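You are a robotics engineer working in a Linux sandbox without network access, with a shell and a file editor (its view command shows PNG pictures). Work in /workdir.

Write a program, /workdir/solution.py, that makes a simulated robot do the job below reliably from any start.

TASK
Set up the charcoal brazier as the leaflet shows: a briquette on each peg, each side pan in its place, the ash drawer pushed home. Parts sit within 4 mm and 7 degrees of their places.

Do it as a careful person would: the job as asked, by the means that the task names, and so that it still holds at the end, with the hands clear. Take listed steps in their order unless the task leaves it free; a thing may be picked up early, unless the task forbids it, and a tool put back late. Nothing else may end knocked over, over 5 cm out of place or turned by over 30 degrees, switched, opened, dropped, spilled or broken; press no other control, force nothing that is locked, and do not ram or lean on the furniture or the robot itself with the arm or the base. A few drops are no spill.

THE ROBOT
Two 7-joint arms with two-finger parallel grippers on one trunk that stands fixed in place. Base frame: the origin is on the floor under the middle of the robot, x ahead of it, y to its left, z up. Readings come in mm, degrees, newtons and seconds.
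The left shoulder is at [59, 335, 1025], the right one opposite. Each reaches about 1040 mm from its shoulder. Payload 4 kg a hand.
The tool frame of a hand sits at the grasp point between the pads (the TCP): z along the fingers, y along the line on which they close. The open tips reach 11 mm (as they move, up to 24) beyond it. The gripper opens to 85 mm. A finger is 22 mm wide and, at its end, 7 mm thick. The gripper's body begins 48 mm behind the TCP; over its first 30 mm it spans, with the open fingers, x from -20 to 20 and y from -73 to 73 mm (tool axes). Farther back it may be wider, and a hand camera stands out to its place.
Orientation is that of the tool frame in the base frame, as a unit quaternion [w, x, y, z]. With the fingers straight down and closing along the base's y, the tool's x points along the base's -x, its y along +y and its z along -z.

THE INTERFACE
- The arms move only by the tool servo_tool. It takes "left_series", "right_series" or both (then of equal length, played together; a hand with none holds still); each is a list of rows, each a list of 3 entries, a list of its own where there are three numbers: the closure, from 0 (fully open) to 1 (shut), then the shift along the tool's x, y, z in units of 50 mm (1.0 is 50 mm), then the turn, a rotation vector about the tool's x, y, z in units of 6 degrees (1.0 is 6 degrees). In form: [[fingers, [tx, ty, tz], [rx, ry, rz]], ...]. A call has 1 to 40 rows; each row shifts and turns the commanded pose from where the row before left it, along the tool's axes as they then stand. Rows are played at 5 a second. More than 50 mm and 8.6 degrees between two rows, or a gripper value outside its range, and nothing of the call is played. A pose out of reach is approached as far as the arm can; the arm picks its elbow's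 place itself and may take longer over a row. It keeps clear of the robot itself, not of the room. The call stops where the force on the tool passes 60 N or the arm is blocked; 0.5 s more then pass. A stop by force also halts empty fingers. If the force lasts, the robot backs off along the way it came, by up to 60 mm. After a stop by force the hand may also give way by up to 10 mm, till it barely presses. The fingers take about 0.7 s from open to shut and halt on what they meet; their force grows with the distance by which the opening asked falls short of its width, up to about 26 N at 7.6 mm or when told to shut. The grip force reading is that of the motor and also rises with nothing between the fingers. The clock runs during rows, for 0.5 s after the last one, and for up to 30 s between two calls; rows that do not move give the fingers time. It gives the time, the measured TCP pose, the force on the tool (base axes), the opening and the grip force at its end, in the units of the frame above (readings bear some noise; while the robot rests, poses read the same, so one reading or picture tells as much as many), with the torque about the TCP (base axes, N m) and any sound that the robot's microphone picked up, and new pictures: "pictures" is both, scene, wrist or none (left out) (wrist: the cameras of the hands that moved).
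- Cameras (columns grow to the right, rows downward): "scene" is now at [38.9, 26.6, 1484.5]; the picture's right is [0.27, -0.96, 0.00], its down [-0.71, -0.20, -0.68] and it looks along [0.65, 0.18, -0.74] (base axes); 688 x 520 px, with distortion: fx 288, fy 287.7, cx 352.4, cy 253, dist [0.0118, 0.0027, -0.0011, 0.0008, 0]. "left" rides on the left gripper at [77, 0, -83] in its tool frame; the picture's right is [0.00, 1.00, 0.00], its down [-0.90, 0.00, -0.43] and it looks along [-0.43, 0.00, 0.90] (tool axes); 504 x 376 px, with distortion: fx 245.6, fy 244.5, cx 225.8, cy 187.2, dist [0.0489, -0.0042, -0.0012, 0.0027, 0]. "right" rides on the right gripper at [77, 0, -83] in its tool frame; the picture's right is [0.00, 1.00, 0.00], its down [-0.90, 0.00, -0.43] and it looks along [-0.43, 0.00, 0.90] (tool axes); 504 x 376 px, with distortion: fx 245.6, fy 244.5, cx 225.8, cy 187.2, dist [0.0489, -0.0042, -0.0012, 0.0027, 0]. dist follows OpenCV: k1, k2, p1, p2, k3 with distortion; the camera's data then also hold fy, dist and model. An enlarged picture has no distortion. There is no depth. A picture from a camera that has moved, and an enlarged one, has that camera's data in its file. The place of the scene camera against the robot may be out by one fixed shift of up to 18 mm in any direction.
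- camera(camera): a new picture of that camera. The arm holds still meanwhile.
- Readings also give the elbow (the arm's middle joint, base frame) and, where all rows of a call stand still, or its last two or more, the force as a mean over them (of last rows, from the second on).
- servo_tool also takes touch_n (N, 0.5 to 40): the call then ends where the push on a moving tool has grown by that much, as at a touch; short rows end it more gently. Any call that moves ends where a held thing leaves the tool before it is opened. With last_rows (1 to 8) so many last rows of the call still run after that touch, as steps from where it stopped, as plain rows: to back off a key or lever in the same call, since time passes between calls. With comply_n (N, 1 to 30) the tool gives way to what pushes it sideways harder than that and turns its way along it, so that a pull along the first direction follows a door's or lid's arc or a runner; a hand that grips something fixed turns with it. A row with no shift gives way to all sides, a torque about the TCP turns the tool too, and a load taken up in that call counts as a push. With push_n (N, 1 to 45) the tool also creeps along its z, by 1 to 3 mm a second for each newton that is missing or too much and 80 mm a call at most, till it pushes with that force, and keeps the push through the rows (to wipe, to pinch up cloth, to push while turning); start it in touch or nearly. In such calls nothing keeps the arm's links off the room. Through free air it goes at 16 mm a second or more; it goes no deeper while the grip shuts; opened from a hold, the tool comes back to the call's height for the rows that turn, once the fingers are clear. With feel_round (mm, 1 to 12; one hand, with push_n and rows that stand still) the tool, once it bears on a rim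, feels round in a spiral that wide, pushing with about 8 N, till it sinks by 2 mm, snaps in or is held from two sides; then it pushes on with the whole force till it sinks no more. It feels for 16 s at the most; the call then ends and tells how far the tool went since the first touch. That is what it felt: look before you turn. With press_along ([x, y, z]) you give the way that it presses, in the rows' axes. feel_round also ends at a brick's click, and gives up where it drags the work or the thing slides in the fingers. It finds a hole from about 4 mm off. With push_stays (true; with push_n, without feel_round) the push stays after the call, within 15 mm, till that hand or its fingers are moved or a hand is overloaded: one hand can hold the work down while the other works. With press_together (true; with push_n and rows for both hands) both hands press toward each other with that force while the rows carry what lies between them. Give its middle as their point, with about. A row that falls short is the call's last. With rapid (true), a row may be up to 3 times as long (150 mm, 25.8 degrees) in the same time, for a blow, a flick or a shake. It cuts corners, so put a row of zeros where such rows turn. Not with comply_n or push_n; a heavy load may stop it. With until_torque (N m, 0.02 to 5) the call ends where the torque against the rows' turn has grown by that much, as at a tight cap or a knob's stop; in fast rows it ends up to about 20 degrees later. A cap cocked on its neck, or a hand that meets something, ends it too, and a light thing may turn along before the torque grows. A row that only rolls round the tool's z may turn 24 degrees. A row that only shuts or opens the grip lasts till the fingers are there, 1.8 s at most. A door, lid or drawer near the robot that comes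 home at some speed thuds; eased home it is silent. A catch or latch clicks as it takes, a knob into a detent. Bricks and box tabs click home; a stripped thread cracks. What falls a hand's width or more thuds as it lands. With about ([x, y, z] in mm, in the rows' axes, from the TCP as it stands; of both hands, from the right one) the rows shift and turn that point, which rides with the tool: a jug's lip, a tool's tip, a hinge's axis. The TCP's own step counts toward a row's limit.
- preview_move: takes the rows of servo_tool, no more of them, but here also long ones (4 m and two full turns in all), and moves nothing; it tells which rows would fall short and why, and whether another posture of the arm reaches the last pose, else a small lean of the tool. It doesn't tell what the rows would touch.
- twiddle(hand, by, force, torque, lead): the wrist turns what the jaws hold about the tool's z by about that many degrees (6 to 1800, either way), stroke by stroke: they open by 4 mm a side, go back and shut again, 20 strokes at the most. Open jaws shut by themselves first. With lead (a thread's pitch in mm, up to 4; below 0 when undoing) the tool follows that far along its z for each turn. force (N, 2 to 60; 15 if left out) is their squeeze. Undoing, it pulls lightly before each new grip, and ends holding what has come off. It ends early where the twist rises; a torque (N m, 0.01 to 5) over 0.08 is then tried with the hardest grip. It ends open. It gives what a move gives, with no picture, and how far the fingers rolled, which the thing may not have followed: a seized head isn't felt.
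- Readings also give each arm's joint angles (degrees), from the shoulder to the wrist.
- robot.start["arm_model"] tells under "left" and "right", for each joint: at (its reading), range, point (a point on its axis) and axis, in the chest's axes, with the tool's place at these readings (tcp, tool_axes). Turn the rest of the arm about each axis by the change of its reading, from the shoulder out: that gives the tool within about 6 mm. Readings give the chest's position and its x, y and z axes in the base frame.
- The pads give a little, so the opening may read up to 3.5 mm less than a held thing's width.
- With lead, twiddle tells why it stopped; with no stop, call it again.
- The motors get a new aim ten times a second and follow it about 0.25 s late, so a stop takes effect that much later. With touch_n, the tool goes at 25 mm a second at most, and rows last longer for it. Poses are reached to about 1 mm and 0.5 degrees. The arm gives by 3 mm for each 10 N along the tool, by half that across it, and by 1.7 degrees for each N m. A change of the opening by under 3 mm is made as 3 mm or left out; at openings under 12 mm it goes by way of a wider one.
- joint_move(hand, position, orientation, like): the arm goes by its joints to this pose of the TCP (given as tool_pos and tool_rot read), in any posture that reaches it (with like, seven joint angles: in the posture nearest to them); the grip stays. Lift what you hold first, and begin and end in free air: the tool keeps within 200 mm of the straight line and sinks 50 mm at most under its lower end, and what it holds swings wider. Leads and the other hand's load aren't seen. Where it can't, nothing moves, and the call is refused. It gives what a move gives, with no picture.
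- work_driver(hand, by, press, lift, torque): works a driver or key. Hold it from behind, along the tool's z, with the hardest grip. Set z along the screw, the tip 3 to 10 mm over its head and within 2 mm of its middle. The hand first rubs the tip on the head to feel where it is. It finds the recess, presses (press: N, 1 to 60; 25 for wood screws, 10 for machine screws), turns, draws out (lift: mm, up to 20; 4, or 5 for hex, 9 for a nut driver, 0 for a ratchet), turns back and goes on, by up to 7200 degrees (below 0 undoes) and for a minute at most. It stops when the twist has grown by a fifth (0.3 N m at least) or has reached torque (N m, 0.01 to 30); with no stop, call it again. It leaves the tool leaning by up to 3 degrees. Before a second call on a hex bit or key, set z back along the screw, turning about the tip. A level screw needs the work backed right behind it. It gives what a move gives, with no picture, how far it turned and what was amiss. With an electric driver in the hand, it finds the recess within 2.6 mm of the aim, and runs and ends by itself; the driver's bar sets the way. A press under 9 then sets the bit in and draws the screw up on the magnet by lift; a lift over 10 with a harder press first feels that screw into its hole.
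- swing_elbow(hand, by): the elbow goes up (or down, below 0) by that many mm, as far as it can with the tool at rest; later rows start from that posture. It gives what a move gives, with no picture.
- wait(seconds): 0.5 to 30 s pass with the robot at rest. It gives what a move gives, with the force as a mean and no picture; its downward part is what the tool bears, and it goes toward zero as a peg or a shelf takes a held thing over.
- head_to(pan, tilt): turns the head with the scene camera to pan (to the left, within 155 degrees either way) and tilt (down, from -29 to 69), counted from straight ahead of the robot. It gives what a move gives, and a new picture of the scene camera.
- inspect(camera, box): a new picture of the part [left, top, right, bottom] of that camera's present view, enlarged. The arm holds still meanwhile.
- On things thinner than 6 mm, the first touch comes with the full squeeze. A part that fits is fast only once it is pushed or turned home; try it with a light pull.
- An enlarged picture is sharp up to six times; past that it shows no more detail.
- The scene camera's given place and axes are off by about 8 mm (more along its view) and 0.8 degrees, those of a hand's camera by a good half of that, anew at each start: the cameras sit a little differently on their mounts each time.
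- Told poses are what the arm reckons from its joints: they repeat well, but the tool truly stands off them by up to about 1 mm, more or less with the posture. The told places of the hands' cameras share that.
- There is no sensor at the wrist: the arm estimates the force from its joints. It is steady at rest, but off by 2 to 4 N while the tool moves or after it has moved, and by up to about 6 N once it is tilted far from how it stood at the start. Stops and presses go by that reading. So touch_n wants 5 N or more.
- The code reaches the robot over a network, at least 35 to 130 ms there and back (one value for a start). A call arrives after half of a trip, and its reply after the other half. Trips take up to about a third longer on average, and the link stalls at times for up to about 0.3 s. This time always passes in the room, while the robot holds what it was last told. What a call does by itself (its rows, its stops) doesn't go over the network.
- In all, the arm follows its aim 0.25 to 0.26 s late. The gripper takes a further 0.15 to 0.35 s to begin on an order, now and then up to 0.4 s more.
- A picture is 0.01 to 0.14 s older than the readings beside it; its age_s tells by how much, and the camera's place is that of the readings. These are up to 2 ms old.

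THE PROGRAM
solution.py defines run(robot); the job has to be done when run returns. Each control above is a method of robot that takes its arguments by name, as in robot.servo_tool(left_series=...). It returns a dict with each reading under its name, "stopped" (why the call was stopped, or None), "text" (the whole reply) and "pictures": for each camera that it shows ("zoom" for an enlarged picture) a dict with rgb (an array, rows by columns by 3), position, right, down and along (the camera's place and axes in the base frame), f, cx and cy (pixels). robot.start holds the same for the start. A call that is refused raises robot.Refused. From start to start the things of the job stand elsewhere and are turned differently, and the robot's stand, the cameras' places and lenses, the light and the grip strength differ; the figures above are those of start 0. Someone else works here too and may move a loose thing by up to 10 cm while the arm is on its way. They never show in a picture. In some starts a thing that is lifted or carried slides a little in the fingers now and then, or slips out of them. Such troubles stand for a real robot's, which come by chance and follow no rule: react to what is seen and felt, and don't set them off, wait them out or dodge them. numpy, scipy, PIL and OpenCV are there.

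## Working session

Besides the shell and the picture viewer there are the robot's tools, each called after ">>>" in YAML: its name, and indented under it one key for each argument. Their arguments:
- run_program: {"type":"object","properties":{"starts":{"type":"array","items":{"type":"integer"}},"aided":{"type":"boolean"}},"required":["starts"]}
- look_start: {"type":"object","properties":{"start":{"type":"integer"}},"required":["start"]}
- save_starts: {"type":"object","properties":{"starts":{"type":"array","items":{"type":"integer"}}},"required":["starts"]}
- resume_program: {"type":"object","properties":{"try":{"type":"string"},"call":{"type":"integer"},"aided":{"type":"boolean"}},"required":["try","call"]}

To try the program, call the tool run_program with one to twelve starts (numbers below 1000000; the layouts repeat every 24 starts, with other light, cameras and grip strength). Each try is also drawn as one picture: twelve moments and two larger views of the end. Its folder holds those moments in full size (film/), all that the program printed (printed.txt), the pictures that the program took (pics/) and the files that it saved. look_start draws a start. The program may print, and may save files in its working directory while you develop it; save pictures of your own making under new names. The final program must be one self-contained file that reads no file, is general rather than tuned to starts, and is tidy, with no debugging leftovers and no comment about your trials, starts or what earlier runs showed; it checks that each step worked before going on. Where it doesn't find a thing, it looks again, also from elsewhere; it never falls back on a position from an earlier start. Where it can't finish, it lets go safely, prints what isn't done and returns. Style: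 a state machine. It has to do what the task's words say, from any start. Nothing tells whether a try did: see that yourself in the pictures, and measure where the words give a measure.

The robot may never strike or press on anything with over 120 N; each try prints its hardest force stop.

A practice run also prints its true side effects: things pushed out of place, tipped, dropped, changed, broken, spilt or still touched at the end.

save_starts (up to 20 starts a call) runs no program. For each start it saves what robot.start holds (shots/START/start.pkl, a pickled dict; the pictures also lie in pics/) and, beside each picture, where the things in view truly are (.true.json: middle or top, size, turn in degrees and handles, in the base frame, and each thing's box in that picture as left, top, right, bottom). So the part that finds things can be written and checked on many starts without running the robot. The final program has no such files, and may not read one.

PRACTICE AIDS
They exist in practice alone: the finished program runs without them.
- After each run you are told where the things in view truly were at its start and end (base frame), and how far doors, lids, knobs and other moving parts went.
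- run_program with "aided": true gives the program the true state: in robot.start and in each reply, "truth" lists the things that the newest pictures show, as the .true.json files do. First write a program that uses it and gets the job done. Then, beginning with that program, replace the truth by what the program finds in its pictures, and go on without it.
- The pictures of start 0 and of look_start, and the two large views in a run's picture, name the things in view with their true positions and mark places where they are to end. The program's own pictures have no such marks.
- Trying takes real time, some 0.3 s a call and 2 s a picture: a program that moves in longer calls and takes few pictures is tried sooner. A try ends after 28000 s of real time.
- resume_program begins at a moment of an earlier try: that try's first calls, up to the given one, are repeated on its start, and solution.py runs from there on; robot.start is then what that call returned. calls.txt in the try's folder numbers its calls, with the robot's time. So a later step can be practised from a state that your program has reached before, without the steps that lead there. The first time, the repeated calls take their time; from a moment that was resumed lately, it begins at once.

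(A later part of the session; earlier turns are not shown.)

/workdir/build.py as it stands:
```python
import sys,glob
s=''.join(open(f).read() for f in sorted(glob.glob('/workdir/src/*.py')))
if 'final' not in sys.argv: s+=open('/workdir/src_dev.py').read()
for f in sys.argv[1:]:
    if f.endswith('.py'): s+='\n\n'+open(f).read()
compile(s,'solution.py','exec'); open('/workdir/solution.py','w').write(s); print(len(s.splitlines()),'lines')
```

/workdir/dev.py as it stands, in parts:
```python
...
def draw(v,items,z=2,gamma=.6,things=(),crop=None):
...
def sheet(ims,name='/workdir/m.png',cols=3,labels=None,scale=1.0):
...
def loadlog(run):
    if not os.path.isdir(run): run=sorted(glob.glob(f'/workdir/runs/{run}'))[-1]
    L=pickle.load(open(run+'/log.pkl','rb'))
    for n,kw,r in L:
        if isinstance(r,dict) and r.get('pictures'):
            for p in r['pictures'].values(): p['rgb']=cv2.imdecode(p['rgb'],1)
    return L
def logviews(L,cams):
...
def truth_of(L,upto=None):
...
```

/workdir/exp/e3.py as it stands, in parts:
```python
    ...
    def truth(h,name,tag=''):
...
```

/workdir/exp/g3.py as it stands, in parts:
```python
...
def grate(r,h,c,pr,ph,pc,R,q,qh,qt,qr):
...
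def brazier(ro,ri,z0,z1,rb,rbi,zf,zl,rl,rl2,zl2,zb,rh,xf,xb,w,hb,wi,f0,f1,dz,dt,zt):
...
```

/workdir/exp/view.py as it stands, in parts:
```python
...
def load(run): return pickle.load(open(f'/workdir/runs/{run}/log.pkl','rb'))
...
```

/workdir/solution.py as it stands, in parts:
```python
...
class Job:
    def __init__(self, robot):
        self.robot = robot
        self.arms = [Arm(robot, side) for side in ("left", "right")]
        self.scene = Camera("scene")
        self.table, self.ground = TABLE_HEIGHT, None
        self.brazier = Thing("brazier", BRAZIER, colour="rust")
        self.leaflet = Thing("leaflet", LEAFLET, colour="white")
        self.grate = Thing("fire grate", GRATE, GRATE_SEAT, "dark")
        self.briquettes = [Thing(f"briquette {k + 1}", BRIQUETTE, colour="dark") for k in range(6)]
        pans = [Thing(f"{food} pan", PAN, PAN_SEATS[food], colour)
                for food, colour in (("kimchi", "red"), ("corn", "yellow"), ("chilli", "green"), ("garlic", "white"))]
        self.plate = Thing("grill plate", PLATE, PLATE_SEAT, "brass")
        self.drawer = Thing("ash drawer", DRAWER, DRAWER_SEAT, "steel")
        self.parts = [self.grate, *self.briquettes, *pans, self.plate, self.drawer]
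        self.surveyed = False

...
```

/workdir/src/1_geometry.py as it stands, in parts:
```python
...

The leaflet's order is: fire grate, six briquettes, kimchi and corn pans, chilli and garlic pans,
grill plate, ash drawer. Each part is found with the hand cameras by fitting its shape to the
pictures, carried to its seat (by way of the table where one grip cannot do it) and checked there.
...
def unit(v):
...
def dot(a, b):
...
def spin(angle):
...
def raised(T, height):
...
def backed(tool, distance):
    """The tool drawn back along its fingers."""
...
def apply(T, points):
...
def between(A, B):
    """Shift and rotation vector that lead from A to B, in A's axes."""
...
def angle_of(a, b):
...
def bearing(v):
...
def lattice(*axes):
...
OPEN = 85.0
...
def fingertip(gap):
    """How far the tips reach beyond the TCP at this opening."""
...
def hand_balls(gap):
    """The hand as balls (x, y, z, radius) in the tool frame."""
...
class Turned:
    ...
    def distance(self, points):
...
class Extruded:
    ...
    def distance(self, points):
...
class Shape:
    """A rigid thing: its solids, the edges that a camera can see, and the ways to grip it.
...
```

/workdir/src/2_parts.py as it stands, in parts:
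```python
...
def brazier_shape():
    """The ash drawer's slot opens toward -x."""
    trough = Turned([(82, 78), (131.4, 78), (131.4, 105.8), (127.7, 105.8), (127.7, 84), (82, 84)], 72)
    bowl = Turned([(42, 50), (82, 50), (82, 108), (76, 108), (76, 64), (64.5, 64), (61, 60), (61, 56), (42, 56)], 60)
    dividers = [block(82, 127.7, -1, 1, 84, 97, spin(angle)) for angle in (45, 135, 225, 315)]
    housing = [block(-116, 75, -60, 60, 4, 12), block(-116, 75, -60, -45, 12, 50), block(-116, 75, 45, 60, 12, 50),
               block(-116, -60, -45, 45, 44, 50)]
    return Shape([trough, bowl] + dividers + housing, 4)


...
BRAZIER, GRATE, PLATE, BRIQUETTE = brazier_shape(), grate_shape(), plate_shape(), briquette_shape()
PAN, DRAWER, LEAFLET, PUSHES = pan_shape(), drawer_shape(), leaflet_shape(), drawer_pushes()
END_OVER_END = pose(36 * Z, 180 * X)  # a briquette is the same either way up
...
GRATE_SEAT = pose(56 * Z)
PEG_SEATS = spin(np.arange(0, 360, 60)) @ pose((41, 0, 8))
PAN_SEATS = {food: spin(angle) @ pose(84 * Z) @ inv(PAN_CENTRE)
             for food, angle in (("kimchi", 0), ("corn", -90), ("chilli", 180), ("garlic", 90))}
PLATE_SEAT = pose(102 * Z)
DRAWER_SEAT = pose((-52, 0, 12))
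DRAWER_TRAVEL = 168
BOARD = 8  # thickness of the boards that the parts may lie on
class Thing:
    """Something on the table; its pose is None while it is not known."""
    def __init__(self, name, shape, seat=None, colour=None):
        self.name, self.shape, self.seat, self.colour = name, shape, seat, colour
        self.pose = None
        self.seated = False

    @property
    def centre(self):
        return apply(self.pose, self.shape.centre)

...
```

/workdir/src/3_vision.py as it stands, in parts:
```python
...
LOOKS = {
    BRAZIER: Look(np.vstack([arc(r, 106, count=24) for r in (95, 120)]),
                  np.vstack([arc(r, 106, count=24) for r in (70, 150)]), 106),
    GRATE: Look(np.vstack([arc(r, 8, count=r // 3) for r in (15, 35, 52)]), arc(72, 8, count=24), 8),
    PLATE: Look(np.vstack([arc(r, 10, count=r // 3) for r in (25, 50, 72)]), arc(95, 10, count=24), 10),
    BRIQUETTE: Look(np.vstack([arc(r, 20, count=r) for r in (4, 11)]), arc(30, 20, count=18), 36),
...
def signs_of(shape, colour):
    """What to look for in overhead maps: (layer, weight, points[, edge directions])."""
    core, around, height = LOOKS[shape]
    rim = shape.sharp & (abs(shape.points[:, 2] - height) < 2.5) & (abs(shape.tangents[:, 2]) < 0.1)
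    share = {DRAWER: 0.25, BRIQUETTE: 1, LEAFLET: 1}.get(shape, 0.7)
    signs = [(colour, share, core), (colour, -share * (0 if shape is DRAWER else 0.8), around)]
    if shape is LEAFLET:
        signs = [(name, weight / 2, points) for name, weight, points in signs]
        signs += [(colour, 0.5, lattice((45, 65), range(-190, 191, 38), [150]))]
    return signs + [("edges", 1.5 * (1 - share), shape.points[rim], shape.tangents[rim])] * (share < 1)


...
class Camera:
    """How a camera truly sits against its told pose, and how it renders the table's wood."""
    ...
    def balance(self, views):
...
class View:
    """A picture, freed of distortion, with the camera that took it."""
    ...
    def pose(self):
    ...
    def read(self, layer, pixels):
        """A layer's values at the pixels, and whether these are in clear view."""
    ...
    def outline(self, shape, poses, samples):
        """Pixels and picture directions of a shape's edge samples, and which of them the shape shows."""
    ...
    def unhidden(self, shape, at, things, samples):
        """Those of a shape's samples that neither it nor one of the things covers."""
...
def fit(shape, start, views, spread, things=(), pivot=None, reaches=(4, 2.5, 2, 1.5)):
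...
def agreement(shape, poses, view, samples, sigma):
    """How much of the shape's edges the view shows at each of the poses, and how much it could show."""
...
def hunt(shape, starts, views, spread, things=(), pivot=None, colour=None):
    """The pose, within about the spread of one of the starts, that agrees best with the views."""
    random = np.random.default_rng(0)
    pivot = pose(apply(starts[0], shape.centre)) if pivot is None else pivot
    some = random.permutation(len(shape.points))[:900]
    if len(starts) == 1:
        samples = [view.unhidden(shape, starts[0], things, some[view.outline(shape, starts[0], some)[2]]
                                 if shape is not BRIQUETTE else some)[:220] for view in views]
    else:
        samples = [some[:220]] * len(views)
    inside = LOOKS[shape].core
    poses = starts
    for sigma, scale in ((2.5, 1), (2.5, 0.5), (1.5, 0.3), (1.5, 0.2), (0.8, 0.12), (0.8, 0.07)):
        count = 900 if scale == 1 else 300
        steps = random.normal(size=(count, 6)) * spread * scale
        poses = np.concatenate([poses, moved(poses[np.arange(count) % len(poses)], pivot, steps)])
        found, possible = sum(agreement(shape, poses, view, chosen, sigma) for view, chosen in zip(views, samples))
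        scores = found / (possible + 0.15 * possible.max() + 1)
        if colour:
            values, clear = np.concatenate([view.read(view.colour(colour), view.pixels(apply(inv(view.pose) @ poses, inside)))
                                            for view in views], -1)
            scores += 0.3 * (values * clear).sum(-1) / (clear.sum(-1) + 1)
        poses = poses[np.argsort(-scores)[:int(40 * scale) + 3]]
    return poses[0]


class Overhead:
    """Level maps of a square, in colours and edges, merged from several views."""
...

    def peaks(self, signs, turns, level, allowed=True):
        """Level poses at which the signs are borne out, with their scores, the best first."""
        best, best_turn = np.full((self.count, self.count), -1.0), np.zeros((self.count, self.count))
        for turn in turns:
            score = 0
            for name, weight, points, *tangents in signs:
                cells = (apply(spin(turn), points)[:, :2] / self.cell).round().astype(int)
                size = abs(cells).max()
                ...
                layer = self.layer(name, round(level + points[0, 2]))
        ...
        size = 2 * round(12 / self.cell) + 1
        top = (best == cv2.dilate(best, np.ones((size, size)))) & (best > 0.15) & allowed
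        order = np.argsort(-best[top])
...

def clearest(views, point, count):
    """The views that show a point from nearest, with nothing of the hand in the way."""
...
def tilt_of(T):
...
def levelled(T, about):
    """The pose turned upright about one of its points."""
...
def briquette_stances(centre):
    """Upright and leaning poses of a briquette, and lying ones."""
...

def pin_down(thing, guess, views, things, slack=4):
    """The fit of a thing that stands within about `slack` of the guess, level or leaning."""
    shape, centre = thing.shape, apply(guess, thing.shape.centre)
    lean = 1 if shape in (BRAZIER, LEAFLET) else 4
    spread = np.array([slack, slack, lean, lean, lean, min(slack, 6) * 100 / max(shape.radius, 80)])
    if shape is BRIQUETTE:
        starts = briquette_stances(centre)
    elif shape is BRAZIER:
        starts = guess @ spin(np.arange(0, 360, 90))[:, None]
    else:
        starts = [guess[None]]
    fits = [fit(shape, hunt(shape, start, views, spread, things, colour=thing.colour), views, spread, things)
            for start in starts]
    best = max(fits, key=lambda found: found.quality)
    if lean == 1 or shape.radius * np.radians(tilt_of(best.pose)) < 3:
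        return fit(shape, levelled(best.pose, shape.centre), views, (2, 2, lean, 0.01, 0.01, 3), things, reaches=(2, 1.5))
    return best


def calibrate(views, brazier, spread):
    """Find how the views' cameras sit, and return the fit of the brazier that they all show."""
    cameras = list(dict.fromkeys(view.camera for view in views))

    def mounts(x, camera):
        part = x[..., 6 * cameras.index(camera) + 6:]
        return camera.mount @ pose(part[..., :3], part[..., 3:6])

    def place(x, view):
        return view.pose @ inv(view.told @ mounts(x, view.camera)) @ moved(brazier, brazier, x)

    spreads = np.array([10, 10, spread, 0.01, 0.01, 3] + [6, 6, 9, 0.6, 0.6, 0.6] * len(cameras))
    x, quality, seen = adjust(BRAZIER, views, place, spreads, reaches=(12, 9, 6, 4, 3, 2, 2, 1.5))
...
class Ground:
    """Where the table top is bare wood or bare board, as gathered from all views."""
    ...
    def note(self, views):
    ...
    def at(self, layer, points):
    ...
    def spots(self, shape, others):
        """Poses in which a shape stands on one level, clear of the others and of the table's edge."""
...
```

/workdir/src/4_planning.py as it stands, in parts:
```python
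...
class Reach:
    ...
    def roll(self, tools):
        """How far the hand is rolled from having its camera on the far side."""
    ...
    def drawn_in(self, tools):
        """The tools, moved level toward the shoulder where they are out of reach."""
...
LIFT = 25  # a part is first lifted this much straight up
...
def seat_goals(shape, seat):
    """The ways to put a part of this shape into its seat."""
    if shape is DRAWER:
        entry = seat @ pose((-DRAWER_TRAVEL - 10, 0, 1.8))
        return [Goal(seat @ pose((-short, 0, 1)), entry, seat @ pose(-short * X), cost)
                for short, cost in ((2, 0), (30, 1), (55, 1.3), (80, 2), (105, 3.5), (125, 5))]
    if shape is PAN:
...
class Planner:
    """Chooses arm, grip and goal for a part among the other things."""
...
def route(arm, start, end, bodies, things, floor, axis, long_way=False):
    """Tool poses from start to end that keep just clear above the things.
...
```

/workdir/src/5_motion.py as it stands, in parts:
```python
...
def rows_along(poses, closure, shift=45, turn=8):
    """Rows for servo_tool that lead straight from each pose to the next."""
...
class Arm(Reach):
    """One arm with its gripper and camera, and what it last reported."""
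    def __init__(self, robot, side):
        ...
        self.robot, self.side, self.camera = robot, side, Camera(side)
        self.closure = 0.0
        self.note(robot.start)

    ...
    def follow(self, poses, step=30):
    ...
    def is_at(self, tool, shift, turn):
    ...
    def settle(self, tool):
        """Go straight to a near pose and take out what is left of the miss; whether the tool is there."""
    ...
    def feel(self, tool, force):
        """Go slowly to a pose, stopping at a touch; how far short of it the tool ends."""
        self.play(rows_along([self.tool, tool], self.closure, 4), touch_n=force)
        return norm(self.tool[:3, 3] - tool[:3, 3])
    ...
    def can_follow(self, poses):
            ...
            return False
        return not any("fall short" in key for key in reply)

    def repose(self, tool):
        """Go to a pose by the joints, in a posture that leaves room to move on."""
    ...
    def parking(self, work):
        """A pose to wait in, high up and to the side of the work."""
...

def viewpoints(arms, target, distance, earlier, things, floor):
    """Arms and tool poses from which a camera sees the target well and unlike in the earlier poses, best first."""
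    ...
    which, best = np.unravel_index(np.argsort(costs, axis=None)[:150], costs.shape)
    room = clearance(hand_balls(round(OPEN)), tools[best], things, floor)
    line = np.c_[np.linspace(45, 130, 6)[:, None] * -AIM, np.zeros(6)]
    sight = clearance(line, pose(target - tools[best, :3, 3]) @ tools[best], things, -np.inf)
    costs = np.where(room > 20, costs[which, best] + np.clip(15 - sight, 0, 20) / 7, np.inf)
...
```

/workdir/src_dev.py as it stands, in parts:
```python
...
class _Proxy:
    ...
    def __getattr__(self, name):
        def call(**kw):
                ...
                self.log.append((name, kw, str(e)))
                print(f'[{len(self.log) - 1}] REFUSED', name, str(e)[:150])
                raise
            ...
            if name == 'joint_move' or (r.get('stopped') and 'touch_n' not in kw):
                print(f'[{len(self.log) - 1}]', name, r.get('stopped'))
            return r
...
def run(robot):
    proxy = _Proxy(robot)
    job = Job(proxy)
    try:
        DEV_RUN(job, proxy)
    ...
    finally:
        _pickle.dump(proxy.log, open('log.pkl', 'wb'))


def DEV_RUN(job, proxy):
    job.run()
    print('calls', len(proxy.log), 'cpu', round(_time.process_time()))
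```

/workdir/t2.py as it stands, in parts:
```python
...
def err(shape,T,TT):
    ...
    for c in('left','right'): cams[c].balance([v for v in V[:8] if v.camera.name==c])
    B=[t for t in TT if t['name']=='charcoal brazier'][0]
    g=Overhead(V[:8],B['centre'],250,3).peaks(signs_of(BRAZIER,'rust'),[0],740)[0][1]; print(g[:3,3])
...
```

View /workdir/m.png

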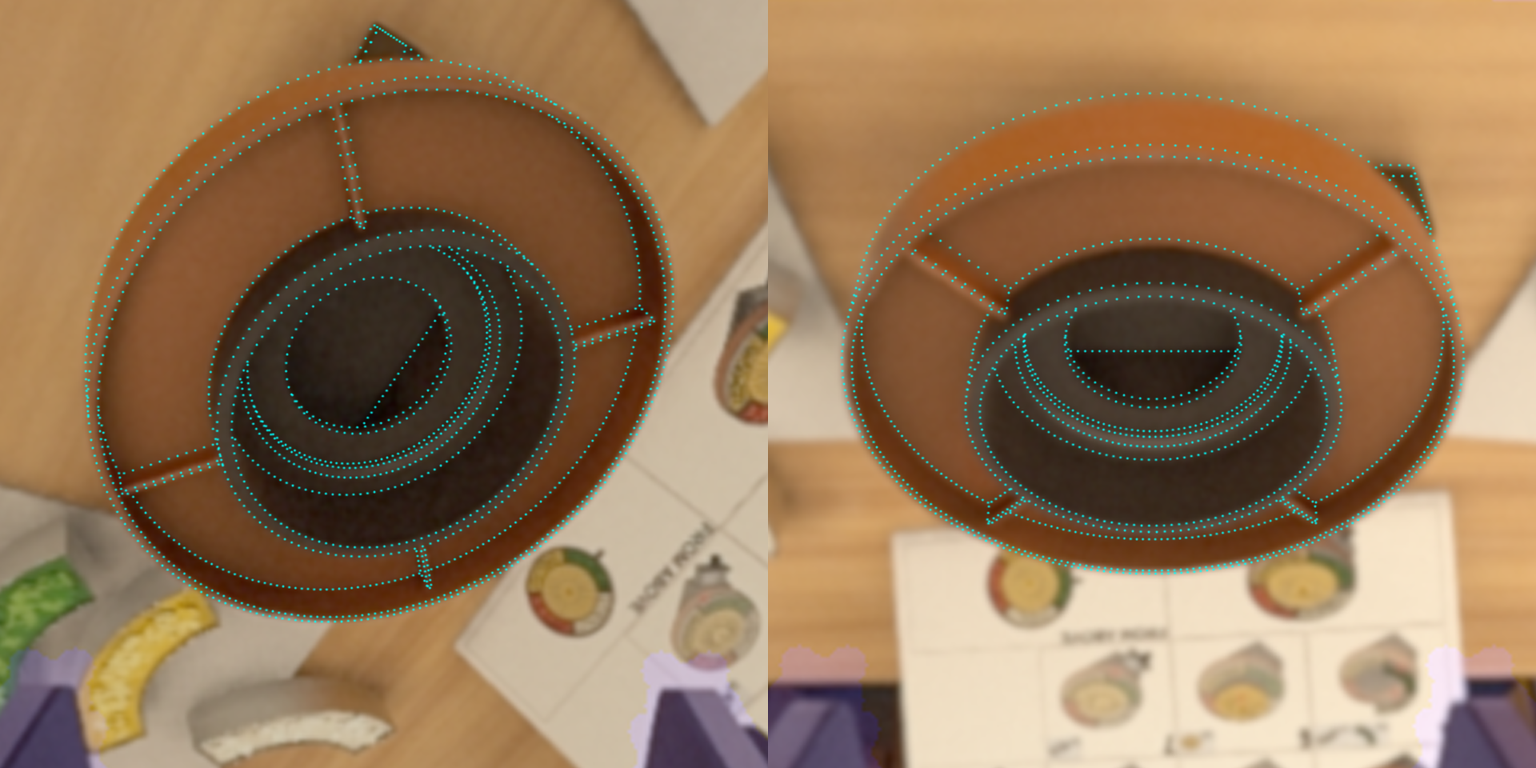

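```bash
cd /workdir && python3 - <<'E'
s=open('src/3_vision.py').read()
a=s.index('def pin_down'); b=s.index('def calibrate')
s=s[:a]+'''def pin_down(thing, guess, views, things, slack=4):
    """The fit of a thing that stands within about `slack` of the guess, level or leaning."""
    shape = thing.shape
    lean = 1 if shape in (BRAZIER, LEAFLET) else 4
    spread = np.array([slack, slack, lean, lean, lean, min(slack, 8) * 100 / max(shape.radius, 100)])
    if shape is BRIQUETTE:
        starts = briquette_stances(apply(guess, shape.centre))
    elif shape.period < 360:
        starts = [guess @ spin(np.arange(0, shape.period, 3))]
    else:
        starts = [guess[None]]
    guesses = [guess] + [hunt(shape, start, views, spread, things, colour=thing.colour) for start in starts]
    fits = [fit(shape, start, views, spread, things) for start in guesses]
    best = fits[np.argmax([found.quality + 0.02 * (found is fits[0]) for found in fits])]
    if lean == 1 or shape.radius * np.radians(tilt_of(best.pose)) < 3:
        return fit(shape, levelled(best.pose, shape.centre), views, (2, 2, lean, 0.01, 0.01, 3), things, reaches=(2, 1.5))
    return best


def facing(views, brazier):
    """The brazier's pose, turned so that its dividers and its slot are where the views show them."""
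    points = BRAZIER.points
    dividers = np.flatnonzero((points[:, 2] > 96) & (abs(dot(BRAZIER.tangents, unit(points * [1, 1, 0]))) > 0.9))
    turned = brazier @ spin(np.arange(90))
    turned = turned[sum(agreement(BRAZIER, turned, view, dividers, 1)[0] for view in views).argmax()]
    mouth = np.flatnonzero((points[:, 2] < 51) & (points[:, 0] < -85))
    return max(turned @ spin(np.arange(0, 360, 90)), key=lambda T: sum(
        agreement(BRAZIER, T, view, view.unhidden(BRAZIER, T, (), mouth), 1)[0] for view in views))


'''+s[b:]
s=s.replace('''    if shape is LEAFLET:
        signs = [(name''','''    if shape is DRAWER:
        signs += [("dark", 0.2, lattice((-95, -86, -77), (-3, 3), [28]))]
    if shape is LEAFLET:
        signs = [(name''')
s=s.replace('''    if len(starts) == 1:
        samples = [view.unhidden(shape, starts[0], things, some[view.outline(shape, starts[0], some)[2]]
                                 if shape is not BRIQUETTE else some)[:220] for view in views]
    else:
        samples = [some[:220]] * len(views)
''','''    if shape is BRIQUETTE:
        samples = [some[:220]] * len(views)
    else:
        samples = [view.unhidden(shape, starts[0], things, some[view.outline(shape, starts[0], some)[2]])[:220]
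                   for view in views]
''')
s=s.replace('''    def peaks(self, signs, turns, level, allowed=True):''','''    def peaks(self, signs, turns, level):''').replace(" & (best > 0.15) & allowed"," & (best > 0.3)")
open('src/3_vision.py','w').write(s)

s=open('src/2_parts.py').read()
s=s.replace('''        self.seated = False

    @property
    def centre''','''        self.seated = False
        self.setbacks = 0

    @property
    def centre''')
open('src/2_parts.py','w').write(s)

s=open('src/5_motion.py').read()
s=s.replace("        self.closure = 0.0\n","        self.closure, self.parked = 0.0, False\n")
s=s.replace("rows_along([self.tool, tool], self.closure, 4), touch_n=force)","rows_along([self.tool, tool], self.closure, 3), touch_n=force)")
s=s.replace('''        return not any("fall short" in key for key in reply)''','''        return "fall short" not in reply["text"]''')
open('src/5_motion.py','w').write(s)
E
cat > src/6_job.py <<'E'


# -------------------------------------------------------------------------------------------- job

TABLE_HEIGHT = 740  # the usual height of a dining table, a first guess for the measurement
HEADROOM = 270  # nothing on the table is taller
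CONVINCING = 0.35  # the least quality of a fit that is believed
PATIENCE = 10  # setbacks with one part before giving up


class Workspace:
    """The table, the things on it as far as they are known, and the arms that move and look among them."""

    def __init__(self, robot):
        self.robot = robot
        self.arms = [Arm(robot, side) for side in ("left", "right")]
        self.table, self.ground, self.surveyed = TABLE_HEIGHT, None, False
        self.brazier = Thing("brazier", BRAZIER, colour="rust")
        self.leaflet = Thing("leaflet", LEAFLET, colour="white")
        self.grate = Thing("fire grate", GRATE, GRATE_SEAT, "dark")
        self.briquettes = [Thing(f"briquette {k + 1}", BRIQUETTE, colour="dark") for k in range(6)]
        pans = [Thing(f"{food} pan", PAN, PAN_SEATS[food], colour)
                for food, colour in (("kimchi", "red"), ("corn", "yellow"), ("chilli", "green"), ("garlic", "white"))]
        self.plate = Thing("grill plate", PLATE, PLATE_SEAT, "brass")
        self.drawer = Thing("ash drawer", DRAWER, DRAWER_SEAT, "steel")
        self.parts = [self.grate, *self.briquettes, *pans, self.plate, self.drawer]

    def known(self, but=None):
        return [thing for thing in (self.brazier, self.leaflet, *self.parts) if thing.pose is not None and thing is not but]

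    @property
    def floor(self):
        return self.table + (BOARD if self.surveyed else HEADROOM)

    def seat_of(self, part):
        return (self.grate if part.shape is BRIQUETTE else self.brazier).pose @ part.seat

    def in_seat(self, part):
        if part.pose is None or part.seat is None:
            return False
        miss, period = inv(self.seat_of(part)) @ part.pose, part.shape.period
        if part.shape is BRIQUETTE and miss[2, 2] < 0:
            miss = miss @ END_OVER_END
        shift = apply(miss, part.shape.centre) - part.shape.centre
        turn = (bearing(miss[:3, 0]) + period / 2) % period - period / 2
        say("   miss", part.name, shift.round(1), round(turn, 1), round(tilt_of(miss), 1))
        return norm(shift) < 3.3 and abs(turn) < 5 and tilt_of(miss) < 5

    def fly(self, arm, end, load=None, held=None):
        """Bring a tool through free air to a pose; whether it got there."""
        bodies, axis, things = hand_balls(round(arm.gap)), Z, self.known(load)
        if load:
            bodies = np.vstack([bodies, np.c_[apply(held, load.shape.skin[:, :3]), load.shape.skin[:, 3] + 2]])
            axis = held[:3, 2]
        paths = [route(arm, arm.tool, end, bodies, things, self.floor, axis, long_way) for long_way in (False, True)]
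        for path in sorted(paths, key=lambda path: arm.roll(np.array(path)).max() // 165):
            if arm.can_follow(path):
                return arm.follow(path) and arm.is_at(end, 6, 3)
        high = [arm.drawn_in(raised(tool, max(self.table + HEADROOM + 60 - tool[2, 3], 0))) for tool in (arm.tool, end)]
        return (arm.follow([high[0]]) and arm.repose(high[1])
                and arm.follow(route(arm, arm.tool, end, bodies, things, self.floor, axis)) and arm.is_at(end, 6, 3))

    def park(self, arm):
        if not arm.parked:
            arm.parked = self.fly(arm, arm.parking(self.brazier.centre if self.brazier.pose is not None else 700 * X))

    def travel(self, arm, end, load=None, held=None):
        """Fly with one arm, the other out of its way."""
        self.park(self.arms[1 - self.arms.index(arm)])
        arm.parked = False
        return self.fly(arm, end, load, held)

    def look(self, target, distance, count, arms=None, but=None):
        """Pictures of a point from so many different sides, all by one arm."""
        views, tools = [], []
        for _ in range(count):
            for arm, tool in viewpoints(arms or self.arms, target, distance, tools, self.known(), but, self.floor):
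                if self.travel(arm, tool):
                    arm.fingers(OPEN)
                    views.append(arm.view())
                    tools.append(tool)
                    arms = [arm]
                    break
        if self.ground and views:
            self.ground.note(views)
        return views

    def sweep(self):
        """Points from over which the whole table is seen."""
        frame = pose(self.brazier.pose[:3, 3]) @ spin(bearing(self.brazier.centre))
        return [apply(frame, np.array([depth, side * out, 20])) for side in (-1, 1)
                for depth, out in ((-150, 270), (-150, 460), (70, 460), (70, 270))]

    def find(self, thing, overhead, level):
        """Look for a thing standing at about this height, where no other is; whether it was found."""
        shape, others, top, fits = thing.shape, self.known(thing), self.ground.top(), []
        turns = np.arange(0, 360, 7.5) if shape.period == 360 else [0]
        for score, guess in overhead.peaks(signs_of(shape, thing.colour), turns, level)[:40]:
            centre = apply(guess, shape.centre)
            core = np.c_[LOOKS[shape].core, np.zeros(len(LOOKS[shape].core))]
            if score < max([0.45] + [best - 0.15 for best, _ in fits]) or len(fits) > (shape is not BRIQUETTE):
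                break
            views = clearest(overhead.views, centre, 3)
            if views and self.ground.at(top, guess[:3, 3]) and not any(
                    covers(other, apply(guess, core[:, :3])) for other in others):
                found = pin_down(thing, guess, views, others)
                say("   find", thing.name, round(score, 2), found)
                if found.quality > CONVINCING or shape is LEAFLET:
                    fits.append((score, found if shape is not LEAFLET else found._replace(pose=guess)))
        if fits:
            thing.pose = max(fits, key=lambda item: item[0] + item[1].quality)[1].pose
        return bool(fits)

    def refresh(self, views, part):
        """Measure a part and its neighbours anew; whether the part was found."""
        around = Overhead(views, part.centre, 330, 3)
        neighbours = [thing for thing in self.parts if thing.pose is not None and thing is not part
                      and not thing.seated and norm(thing.centre - part.centre) < 170 + thing.shape.radius]
        found = pin_down(part, part.pose, views, self.known(part))
        say("   examine", part.name, found)
        there = found.quality > CONVINCING
        if there:
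            part.pose = found.pose
        else:
            there = self.find(part, around, self.table + 6)
        for thing in neighbours:
            found = fit(thing.shape, thing.pose, views, (2, 2, 2, 3, 3, 3), self.known(thing))
            if found.seen > 0.3 and found.quality < CONVINCING:
                say("   neighbour", thing.name, found)
                self.find(thing, around, self.table + 6)
        return there


def covers(thing, points):
    """Whether a good share of the points lie in the thing, or in its hollow."""
    local = apply(inv(thing.pose), points)
    if thing.shape is BRAZIER:
        return (norm(local[:, :2], axis=1) < 110).mean() > 0.3 and local[:, 2].mean() < 50
    low, high = thing.shape.vertices.min(0), thing.shape.vertices.max(0)
    local[:, 2] = np.where((local[:, 2] > low[2] - 25) & (local[:, 2] < high[2] + 15), low[2] + 1.5, local[:, 2])
    return (thing.shape.distance(local, 10) < 4).mean() > 0.3


class Job(Workspace):
    """The state machine: each state is a method that returns the next state."""

    def __init__(self, robot):
        super().__init__(robot)
        self.views = []
        self.part = self.move = self.held = self.last_seen = None
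        self.banned = []

    def run(self):
        state = self.locate
        while state:
            say(state.__name__)
            state = state()

    def setback(self, state, reason):
        self.part.setbacks += 1
        print(f"{self.part.name}: {reason}")
        return state if self.part.setbacks <= PATIENCE else self.finish

    def locate(self):
        """Find the brazier roughly: in the first pictures, else by turning the head."""
        pictures, scene = self.robot.start["pictures"], Camera("scene")
        views = [View(pictures["scene"], scene)]
        views += [View(pictures[arm.side], arm.camera, arm.tool, arm.gap) for arm in self.arms]
        for pan in (0, 45, -45, 90, -90, None):
            for view in views:
                view.camera.balance([view])
            peaks = Overhead(views, 400 * X, 900, 5).peaks(signs_of(BRAZIER, "rust"), [0], self.table)
            if peaks and peaks[0][0] > 0.38:
                self.brazier.pose = peaks[0][1]
                return self.calibrate
            if pan is not None:
                for arm in self.arms:
                    self.park(arm)
                views = [View(self.robot.head_to(pan=pan, tilt=45)["pictures"]["scene"], scene)]
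        print("The brazier is nowhere to be seen.")
        return self.finish

    def calibrate(self):
        """Look at the brazier with both hands to find how their cameras sit."""
        self.views = []
        for arm in sorted(self.arms, key=lambda arm: norm(self.brazier.centre - arm.shoulder)):
            views = self.look(apply(self.brazier.pose, 90 * Z), 290, 3, [arm], self.brazier)
            if views:
                arm.camera.balance(views)
            self.views += views
        peaks = Overhead(self.views, self.brazier.centre, 250, 3).peaks(signs_of(BRAZIER, "rust"), [0], self.table)
        found = calibrate(self.views, peaks[0][1], 10)
        say("   brazier", found)
        self.brazier.pose, self.table = found.pose, found.pose[2, 3]
        return self.survey

    def survey(self):
        """Find all things on the table."""
        self.ground = Ground(self.brazier.pose[:3, 3])
        self.ground.note(self.views)
        for target in self.sweep():
            self.views += self.look(target, 370, 1)
        self.brazier.pose = facing(self.views, self.brazier.pose)
        overhead = Overhead(self.views, self.brazier.centre, 720, 4)
        self.find(self.leaflet, overhead, self.table)
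        for part in self.parts[::-1]:
            self.find(part, overhead, self.table + 6)
        self.surveyed = True
        return self.measure

    def measure(self):
        """Take close views of the brazier, to settle its pose and the cameras' mounts."""
        for arm in self.arms[::-1]:
            self.views += self.look(apply(self.brazier.pose, 80 * Z), 170, 2, [arm], self.brazier)
        self.views += self.look(apply(self.brazier.pose, np.array([-150, 0, 25])), 220, 1)
        found = calibrate(self.views, facing(self.views, self.brazier.pose), 3)
        say("   brazier", found, *[between(np.eye(4), arm.camera.mount) for arm in self.arms])
        self.brazier.pose, self.table = found.pose, found.pose[2, 3]
        return self.choose

    def choose(self):
        """Take up the next part in the leaflet's order; briquettes may come in any."""
        waiting = [part for part in self.parts if not part.seated]
        if not waiting:
            return self.finish
        self.part, self.banned = waiting[0], []
        if self.part.shape is BRIQUETTE:
            self.part = min((part for part in waiting if part.shape is BRIQUETTE), key=lambda part: (
                part.pose is None, part.setbacks, part.pose is None or norm(part.centre - self.brazier.centre)))
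            taken = [part.seat[:3, 3] for part in self.briquettes if part.seated]
            self.part.seat = max((seat for seat in PEG_SEATS if all(norm(seat[:3, 3] - peg) > 1 for peg in taken)),
                                 key=lambda seat: min(norm((self.grate.pose @ seat)[:3, 3] - arm.shoulder) for arm in self.arms))
        self.last_seen = None
        return self.search if self.part.pose is None else self.examine

    def examine(self):
        """Measure the part from close by, and tell from that what it needs."""
        part = self.part
        self.last_seen = part.centre
        self.views = self.look(part.centre, 165 + part.shape.radius * 0.7, 2, but=part)
        if not self.views or not self.refresh(self.views, part):
            part.pose = None
            return self.setback(self.search, "not where it was")
        part.seated = self.in_seat(part)
        if part.seated:
            return self.choose
        if part is self.drawer:
            offset = between(self.seat_of(part), part.pose)
            if -DRAWER_TRAVEL + 15 < offset[0] < 0 and abs(offset[1]) < 15 and abs(offset[5]) < 10:
                return self.push
        return self.plan

    def search(self):
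        """Look for the part where it was last seen, then all over the table."""
        part = self.part
        for target in [self.last_seen] * (self.last_seen is not None) + self.sweep():
            views = self.look(np.r_[target[:2], self.table + 20], 330, 2)
            if views and self.find(part, Overhead(views, target, 400, 3), self.table + 6):
                return self.examine
        print(f"{part.name}: not found")
        return self.finish

    def plan(self):
        part = self.part
        planner = Planner(self.arms, part, self.known(part), self.table)
        self.move = planner.plan(seat_goals(part.shape, self.seat_of(part)), self.ground, self.banned)
        if self.move is None:
            return self.setback(self.choose, "no way to take it")
        say("   move", self.move)
        part.pose = self.move.start
        return self.approach

    def approach(self):
        """Go to just before the grip and make sure that the part is still there."""
        part, move, arm = self.part, self.move, self.move.arm
        arm.fingers(move.width + Shape.SPREAD)
        if not self.travel(arm, raised(backed(part.pose @ move.grip, 30), 20)):
            self.banned.append((arm, move.grip))
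            return self.setback(self.plan, "the arm does not get to it")
        view, others = arm.view(), self.known(part)
        found = fit(part.shape, part.pose, [view], (2, 2, 1, 1, 1, 2), others)
        say("   near", found, between(part.pose, found.pose))
        if found.seen > 0.1 and (found.quality < CONVINCING * 0.8 or norm(found.pose[:3, 3] - part.pose[:3, 3]) > 3):
            return self.setback(self.examine, "it has moved")
        part.pose = fit(part.shape, part.pose, self.views + [view], (1, 1, 1, 0.3, 0.3, 1), others, reaches=(2, 1.5)).pose
        return self.grasp

    def holding(self):
        arm, width = self.move.arm, self.move.width
        return width - 6 < arm.gap < width + 6

    def let_go(self):
        arm = self.move.arm
        arm.fingers(min(arm.gap, self.move.width + 6) + 7)
        arm.follow([backed(arm.tool, 30), raised(backed(arm.tool, 30), 20)], 12)

    def grasp(self):
        part, move, arm = self.part, self.move, self.move.arm
        tool = part.pose @ move.grip
        arm.follow([backed(tool, 30)], 15)
        arm.settle(backed(tool, 24))
        if arm.feel(tool, 9) > 3 or not arm.settle(tool):
            arm.follow([backed(tool, 30), raised(backed(tool, 30), 20)], 12)
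            self.banned.append((arm, move.grip))
            return self.setback(self.examine, "the fingers met something")
        arm.fingers(0)
        say("   gap", arm.gap, arm.reply[f"{arm.side}_grip_force"])
        if not self.holding():
            self.let_go()
            return self.setback(self.examine, "the grip missed")
        self.held = inv(move.grip)
        return self.carry

    def dropped(self):
        arm = self.move.arm
        self.last_seen = apply(arm.tool @ self.held, self.part.shape.centre)
        self.part.pose = None
        arm.follow([raised(arm.tool, 40)], 12)
        return self.setback(self.search, "it slipped out of the fingers")

    def carry(self):
        part, move, arm = self.part, self.move, self.move.arm
        arrived = (arm.follow([raised(arm.tool, LIFT)], 10)
                   and self.travel(arm, move.goal.entry @ inv(self.held), part, self.held))
        if not self.holding():
            return self.dropped
        if not arrived:
            print(f"{part.name}: the arm did not get to the goal")
            return self.finish
        return self.align

    def align(self):
        """Measure how the part sits in the hand, and that the brazier still stands where it did."""
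        part, move, arm = self.part, self.move, self.move.arm
        view = arm.view()
        pads = arm.tool @ pose((fingertip(move.width) - 8) * Z)
        found = fit(part.shape, arm.tool @ self.held, [view], (2, 0.3, 2, 0.5, 4, 0.5), self.known(part), pads, (6, 4, 2.5, 2))
        say("   in hand", found, between(arm.tool @ self.held, found.pose))
        if found.quality > CONVINCING:
            self.held = inv(arm.tool) @ found.pose
        part.pose = arm.tool @ self.held
        if move.final:
            base = self.grate if part.shape is BRIQUETTE else self.brazier
            found = fit(base.shape, base.pose, [view], (1.5, 1.5, 0.3, 0.01, 0.01, 0.7), self.known(base))
            say("   base", found, between(base.pose, found.pose))
        return self.lower

    def lower(self):
        """Bring the part into its goal by feel."""
        part, move, arm = self.part, self.move, self.move.arm
        entry, release = (goal @ inv(self.held) for goal in (move.goal.entry, move.goal.release))
        beyond = 0 if norm(move.goal.release - move.goal.rest) > 0.1 else 2.5 if move.final else BOARD + 2
        arm.settle(entry)
        short = arm.feel(raised(release, -beyond), 6) - beyond
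        say("   lowered", round(short, 1), arm.reply["stopped"], arm.force, arm.gap)
        if not self.holding():
            return self.dropped
        if short > 3.5 and move.final:
            arm.follow([entry], 10)
            return self.setback(self.align, "it caught on the way in")
        part.pose = pose(arm.tool[:3, 3] - release[:3, 3]) @ move.goal.rest if part is self.drawer else move.goal.rest
        self.let_go()
        self.banned = []
        return self.examine

    def push(self):
        """Push the drawer home with the shut fingertips."""
        part, seat = self.part, self.seat_of(self.part)
        short = -between(seat, part.pose)[0]
        push = Planner(self.arms, part, self.known(part), self.table).push(seat, short)
        if push is None:
            return self.setback(self.plan, "no way to push it")
        arm, fingers, end = push
        start = part.pose @ pose(-10 * X) @ fingers
        arm.fingers(0)
        if self.travel(arm, backed(start, 30)) and arm.settle(start):
            left = arm.feel(seat @ pose((4 - end) * X) @ fingers, 25)
            say("   pushed", round(short, 1), end, round(left, 1), arm.reply["stopped"], arm.force)
            arm.follow([pose(-12 * seat[:3, 0]) @ arm.tool, backed(pose(-12 * seat[:3, 0]) @ arm.tool, 30)], 12)
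            part.pose = seat @ pose(-max(end + left - 4, 0) * X)
        part.setbacks += 1
        return self.examine if part.setbacks <= PATIENCE else self.finish

    def finish(self):
        for arm in self.arms:
            self.park(arm)
        undone = [part.name for part in self.parts if not part.seated]
        print("Not done: " + ", ".join(undone) if undone else "The brazier is set up.")


def say(*words):
    pass


def run(robot):
    Job(robot).run()
E
python3 - <<'E'
s=open('/workdir/src/5_motion.py').read()
s=s.replace("def viewpoints(arms, target, distance, earlier, things, floor):","def viewpoints(arms, target, distance, earlier, things, subject, floor):")
s=s.replace("tools[best], things, -np.inf)","tools[best],\n                      [thing for thing in things if thing is not subject], -np.inf)")
open('/workdir/src/5_motion.py','w').write(s)
s=open('/workdir/src_dev.py').read()
a=s.index('def DEV_RUN')
s=s[:a]+'''_P = []


def _fmt(w):
    if isinstance(w, Fit):
        return f"q{w.quality:.2f} seen{w.seen:.2f} at{w.pose[:3, 3].round(1)} yaw{bearing(w.pose[:3, 0]):.1f} tilt{tilt_of(w.pose):.1f}"
    if isinstance(w, Move):
        t = w.start @ w.grip
        return (f"{w.arm.side} tilt{angle_of(t[:3, 2], -Z):.0f} w{w.width} at{apply(w.grip, fingertip(w.width) * Z).round()} c{w.cost:.1f} "
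                + (f"off{between(w.goal.rest, w.goal.release)[2]:.0f}" if w.final else f"via{w.goal.rest[:3, 3].round()}"))
    if isinstance(w, np.ndarray):
        return str(w.round(1))
    return str(w)


_LINES = []


def say(*words):
    _LINES.append(f"[{len(_P[0].log) - 1}] " + " ".join(map(_fmt, words)))


_print = print


def print(*words):
    say("!!", *words)
    _print(f"[{len(_P[0].log) - 1}]", *words)


def DEV_RUN(job, proxy):
    job.run()
    print('calls', len(proxy.log), 'cpu', round(_time.process_time()))
'''
s=s.replace("    job = Job(proxy)\n","    _P[:] = [proxy]\n    job = Job(proxy)\n").replace("        _pickle.dump(proxy.log, open('log.pkl', 'wb'))\n","        _pickle.dump(proxy.log, open('log.pkl', 'wb'))\n        open('trace.txt', 'w').write('\\n'.join(_LINES) + '\\n')\n")
s=s.replace("print(f'[{len(self.log) - 1}] REFUSED', name","print('REFUSED', name").replace("print(f'[{len(self.log) - 1}]', name, r.get","print(name, r.get")
open('/workdir/src_dev.py','w').write(s)
E
python3 build.py
cat > t4.py <<'E'
from t2 import *
def say(*w): print(*[f"q{x.quality:.2f} seen{x.seen:.2f}" if isinstance(x,Fit) else x for x in w])
import dev; dev.say=say
class R: pass
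for run in sys.argv[1:]:
    L=loadlog(run); TT=truth_of(L); r=R(); r.start=L[0][2]; J=Job(r); cams={a.side:a.camera for a in J.arms}; V=logviews(L,cams); t0=time.time()
    for c in cams: cams[c].balance([v for v in V[:8] if v.camera.name==c])
    B=[t for t in TT if t['name']=='charcoal brazier'][0]
    f=calibrate(V[:8],pose(B['centre'][:2]+[740]),10); V=logviews(L,cams)
    J.brazier.pose=facing(V,f.pose); print(err(BRAZIER,J.brazier.pose,TT)); J.ground=Ground(f.pose[:3,3]); J.ground.note(V[:8])
    for v in V[8:]: J.ground.note([v])
    O=Overhead(V,J.brazier.centre,720,4); print(time.time()-t0)
    J.find(J.leaflet,O,740); print(J.leaflet.pose[:3,3],bearing(J.leaflet.pose[:3,0]))
    for p in J.parts[::-1]:
        if J.find(p,O,746): print('      ',err(p.shape,p.pose,TT),round(time.time()-t0))
    g=J.ground; im=np.dstack([g.votes[...,0]*60,g.votes[...,1]*60,g.top()*120]).clip(0,255).astype('uint8')
    for S,c in((DRAWER,(0,255,255)),):
        t0=time.time(); sp=g.spots(S,J.known(J.drawer)); print(len(sp),time.time()-t0)
        for T in sp: cv2.circle(im,tuple(((T[:2,3]-g.grid.corner)/5).astype(int).tolist()),0,(255,255,255))
    sheet([cv2.resize(im,None,fx=2,fy=2,interpolation=0)]+[draw(V[i],[(t.shape,t.pose) for t in J.known()],2,.7) for i in(11,15,5)],cols=2,scale=.8)
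E
python3 t4.py 008_start5 008_start0
```

```text
1629 lines
d[ 2.  -1.1  1.7] yaw-0.2 tilt0/0
2.002955675125122
   find leaflet 0.77 q0.48 seen0.61
   find leaflet 0.71 q0.27 seen0.84
[ 884.95 -508.05  740.  ] -45.00000000000002
   find ash drawer 1.16 q0.53 seen0.32
       d[ 1.5 -1.7 -1.2] yaw-0.2 tilt4/4 7
   find grill plate 1.05 q0.67 seen0.54
       d[ 1.8 -1.3 -0.4] yaw-1.0 tilt0/0 8
   find garlic pan 0.83 q0.43 seen0.97
       d[ 8.  -1.4 -1.3] yaw-3.3 tilt3/10 10
   find chilli pan 0.87 q0.77 seen0.85
       d[ 4.3 -1.9  1.9] yaw-0.2 tilt0/0 11
   find corn pan 0.97 q0.54 seen0.80
       d[-1.2 -0.5 -1.1] yaw-1.5 tilt5/0 13
   find kimchi pan 0.79 q0.58 seen0.89
       d[ 0.5 -0.4 -2.3] yaw-2.2 tilt0/0 15
   find briquette 6 0.9 q0.67 seen0.98
       d[ 2.6 -0.2 -3. ] yaw-0.1 tilt23/26 16
   find briquette 5 0.9 q0.71 seen1.00
       d[ 2.6 -1.4 -3.7] yaw-2.2 tilt16/19 16
   find briquette 4 0.9 q0.77 seen1.00
       d[ 2.5 -1.8 -1.6] yaw-0.1 tilt0/0 17
   find briquette 3 0.89 q0.60 seen1.00
       d[ 1.5 -1.6 -2.1] yaw-1.0 tilt0/0 18
   find briquette 2 0.88 q0.66 seen1.00
       d[ 2.8 -1.9 -2.3] yaw-0.6 tilt0/0 19
   find briquette 1 0.87 q0.61 seen0.95
       d[ 3.  -1.1 -2.6] yaw-7.0 tilt0/0 19
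   find fire grate 0.86 q0.59 seen0.94
       d[ 2.3 -1.4 -2.1] yaw-0.2 tilt0/0 20
1998 0.14996552467346191
d[-0.1 -0.3  2.7] yaw0.1 tilt0/0
1.9159817695617676
   find leaflet 0.79 q0.43 seen0.51
[964.87 210.66 740.  ] 7.499999999999999
   find ash drawer 1.14 q0.65 seen0.38
       d[-0.1 -0.  -0.7] yaw0.5 tilt0/0 6
   find grill plate 0.96 q0.76 seen0.54
       d[-0.5 -0.5  0.7] yaw1.4 tilt0/0 7
   find garlic pan 0.82 q0.54 seen0.96
       d[ 0.3 -1.2 -2.3] yaw1.7 tilt2/5 9
   find chilli pan 0.9 q0.58 seen0.74
       d[ 2.3 -3.5 -1.7] yaw1.4 tilt3/0 11
   find corn pan 0.96 q0.47 seen0.97
       d[ 2.7  2.  -2.5] yaw-0.7 tilt0/0 12
   find kimchi pan 0.81 q0.50 seen0.88
       d[ 0.9  1.6 -2.9] yaw-1.3 tilt2/0 14
   find briquette 6 0.93 q0.66 seen1.00
       d[ 0.6 -1.7  1.3] yaw-23.1 tilt92/90 15
   find briquette 5 0.91 q0.67 seen1.00
       d[ 2.9  0.8 -2.1] yaw-0.5 tilt10/16 16
   find briquette 4 0.9 q0.62 seen1.00
       d[ 1.2 -1.1  0.2] yaw-1.0 tilt0/0 16
   find briquette 3 0.9 q0.59 seen1.00
       d[ 1.6 -2.1  1.9] yaw-2.8 tilt0/0 17
   find briquette 2 0.89 q0.66 seen1.00
       d[ 0.1 -1.2 -2.5] yaw-1.3 tilt0/0 18
   find briquette 1 0.89 q0.62 seen1.00
       d[ 1.  -0.5  0.9] yaw-1.8 tilt0/0 19
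   find fire grate 0.83 q0.60 seen0.99
       d[-0.5  0.2 -1.4] yaw0.3 tilt0/0 20
1948 0.13313722610473633
```

View /workdir/m.png

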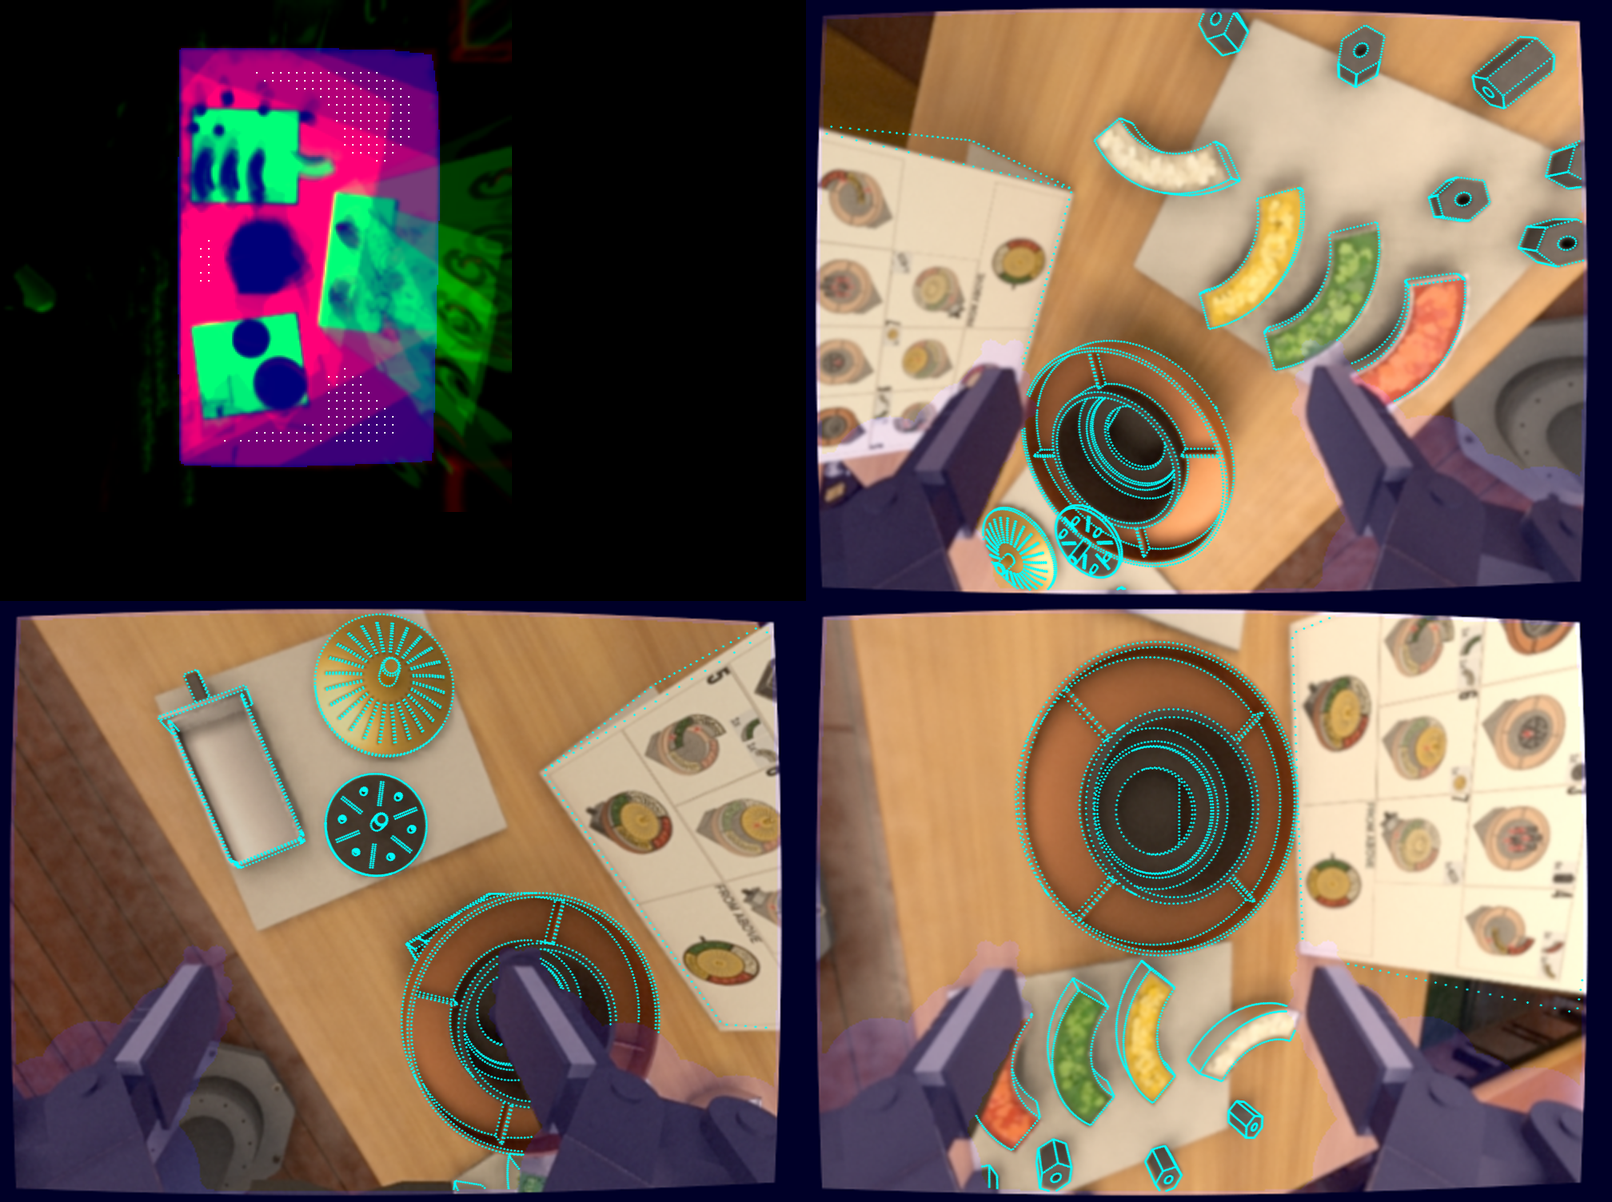

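```bash
cd /workdir
python3 build.py
```

```text
1629 lines
```

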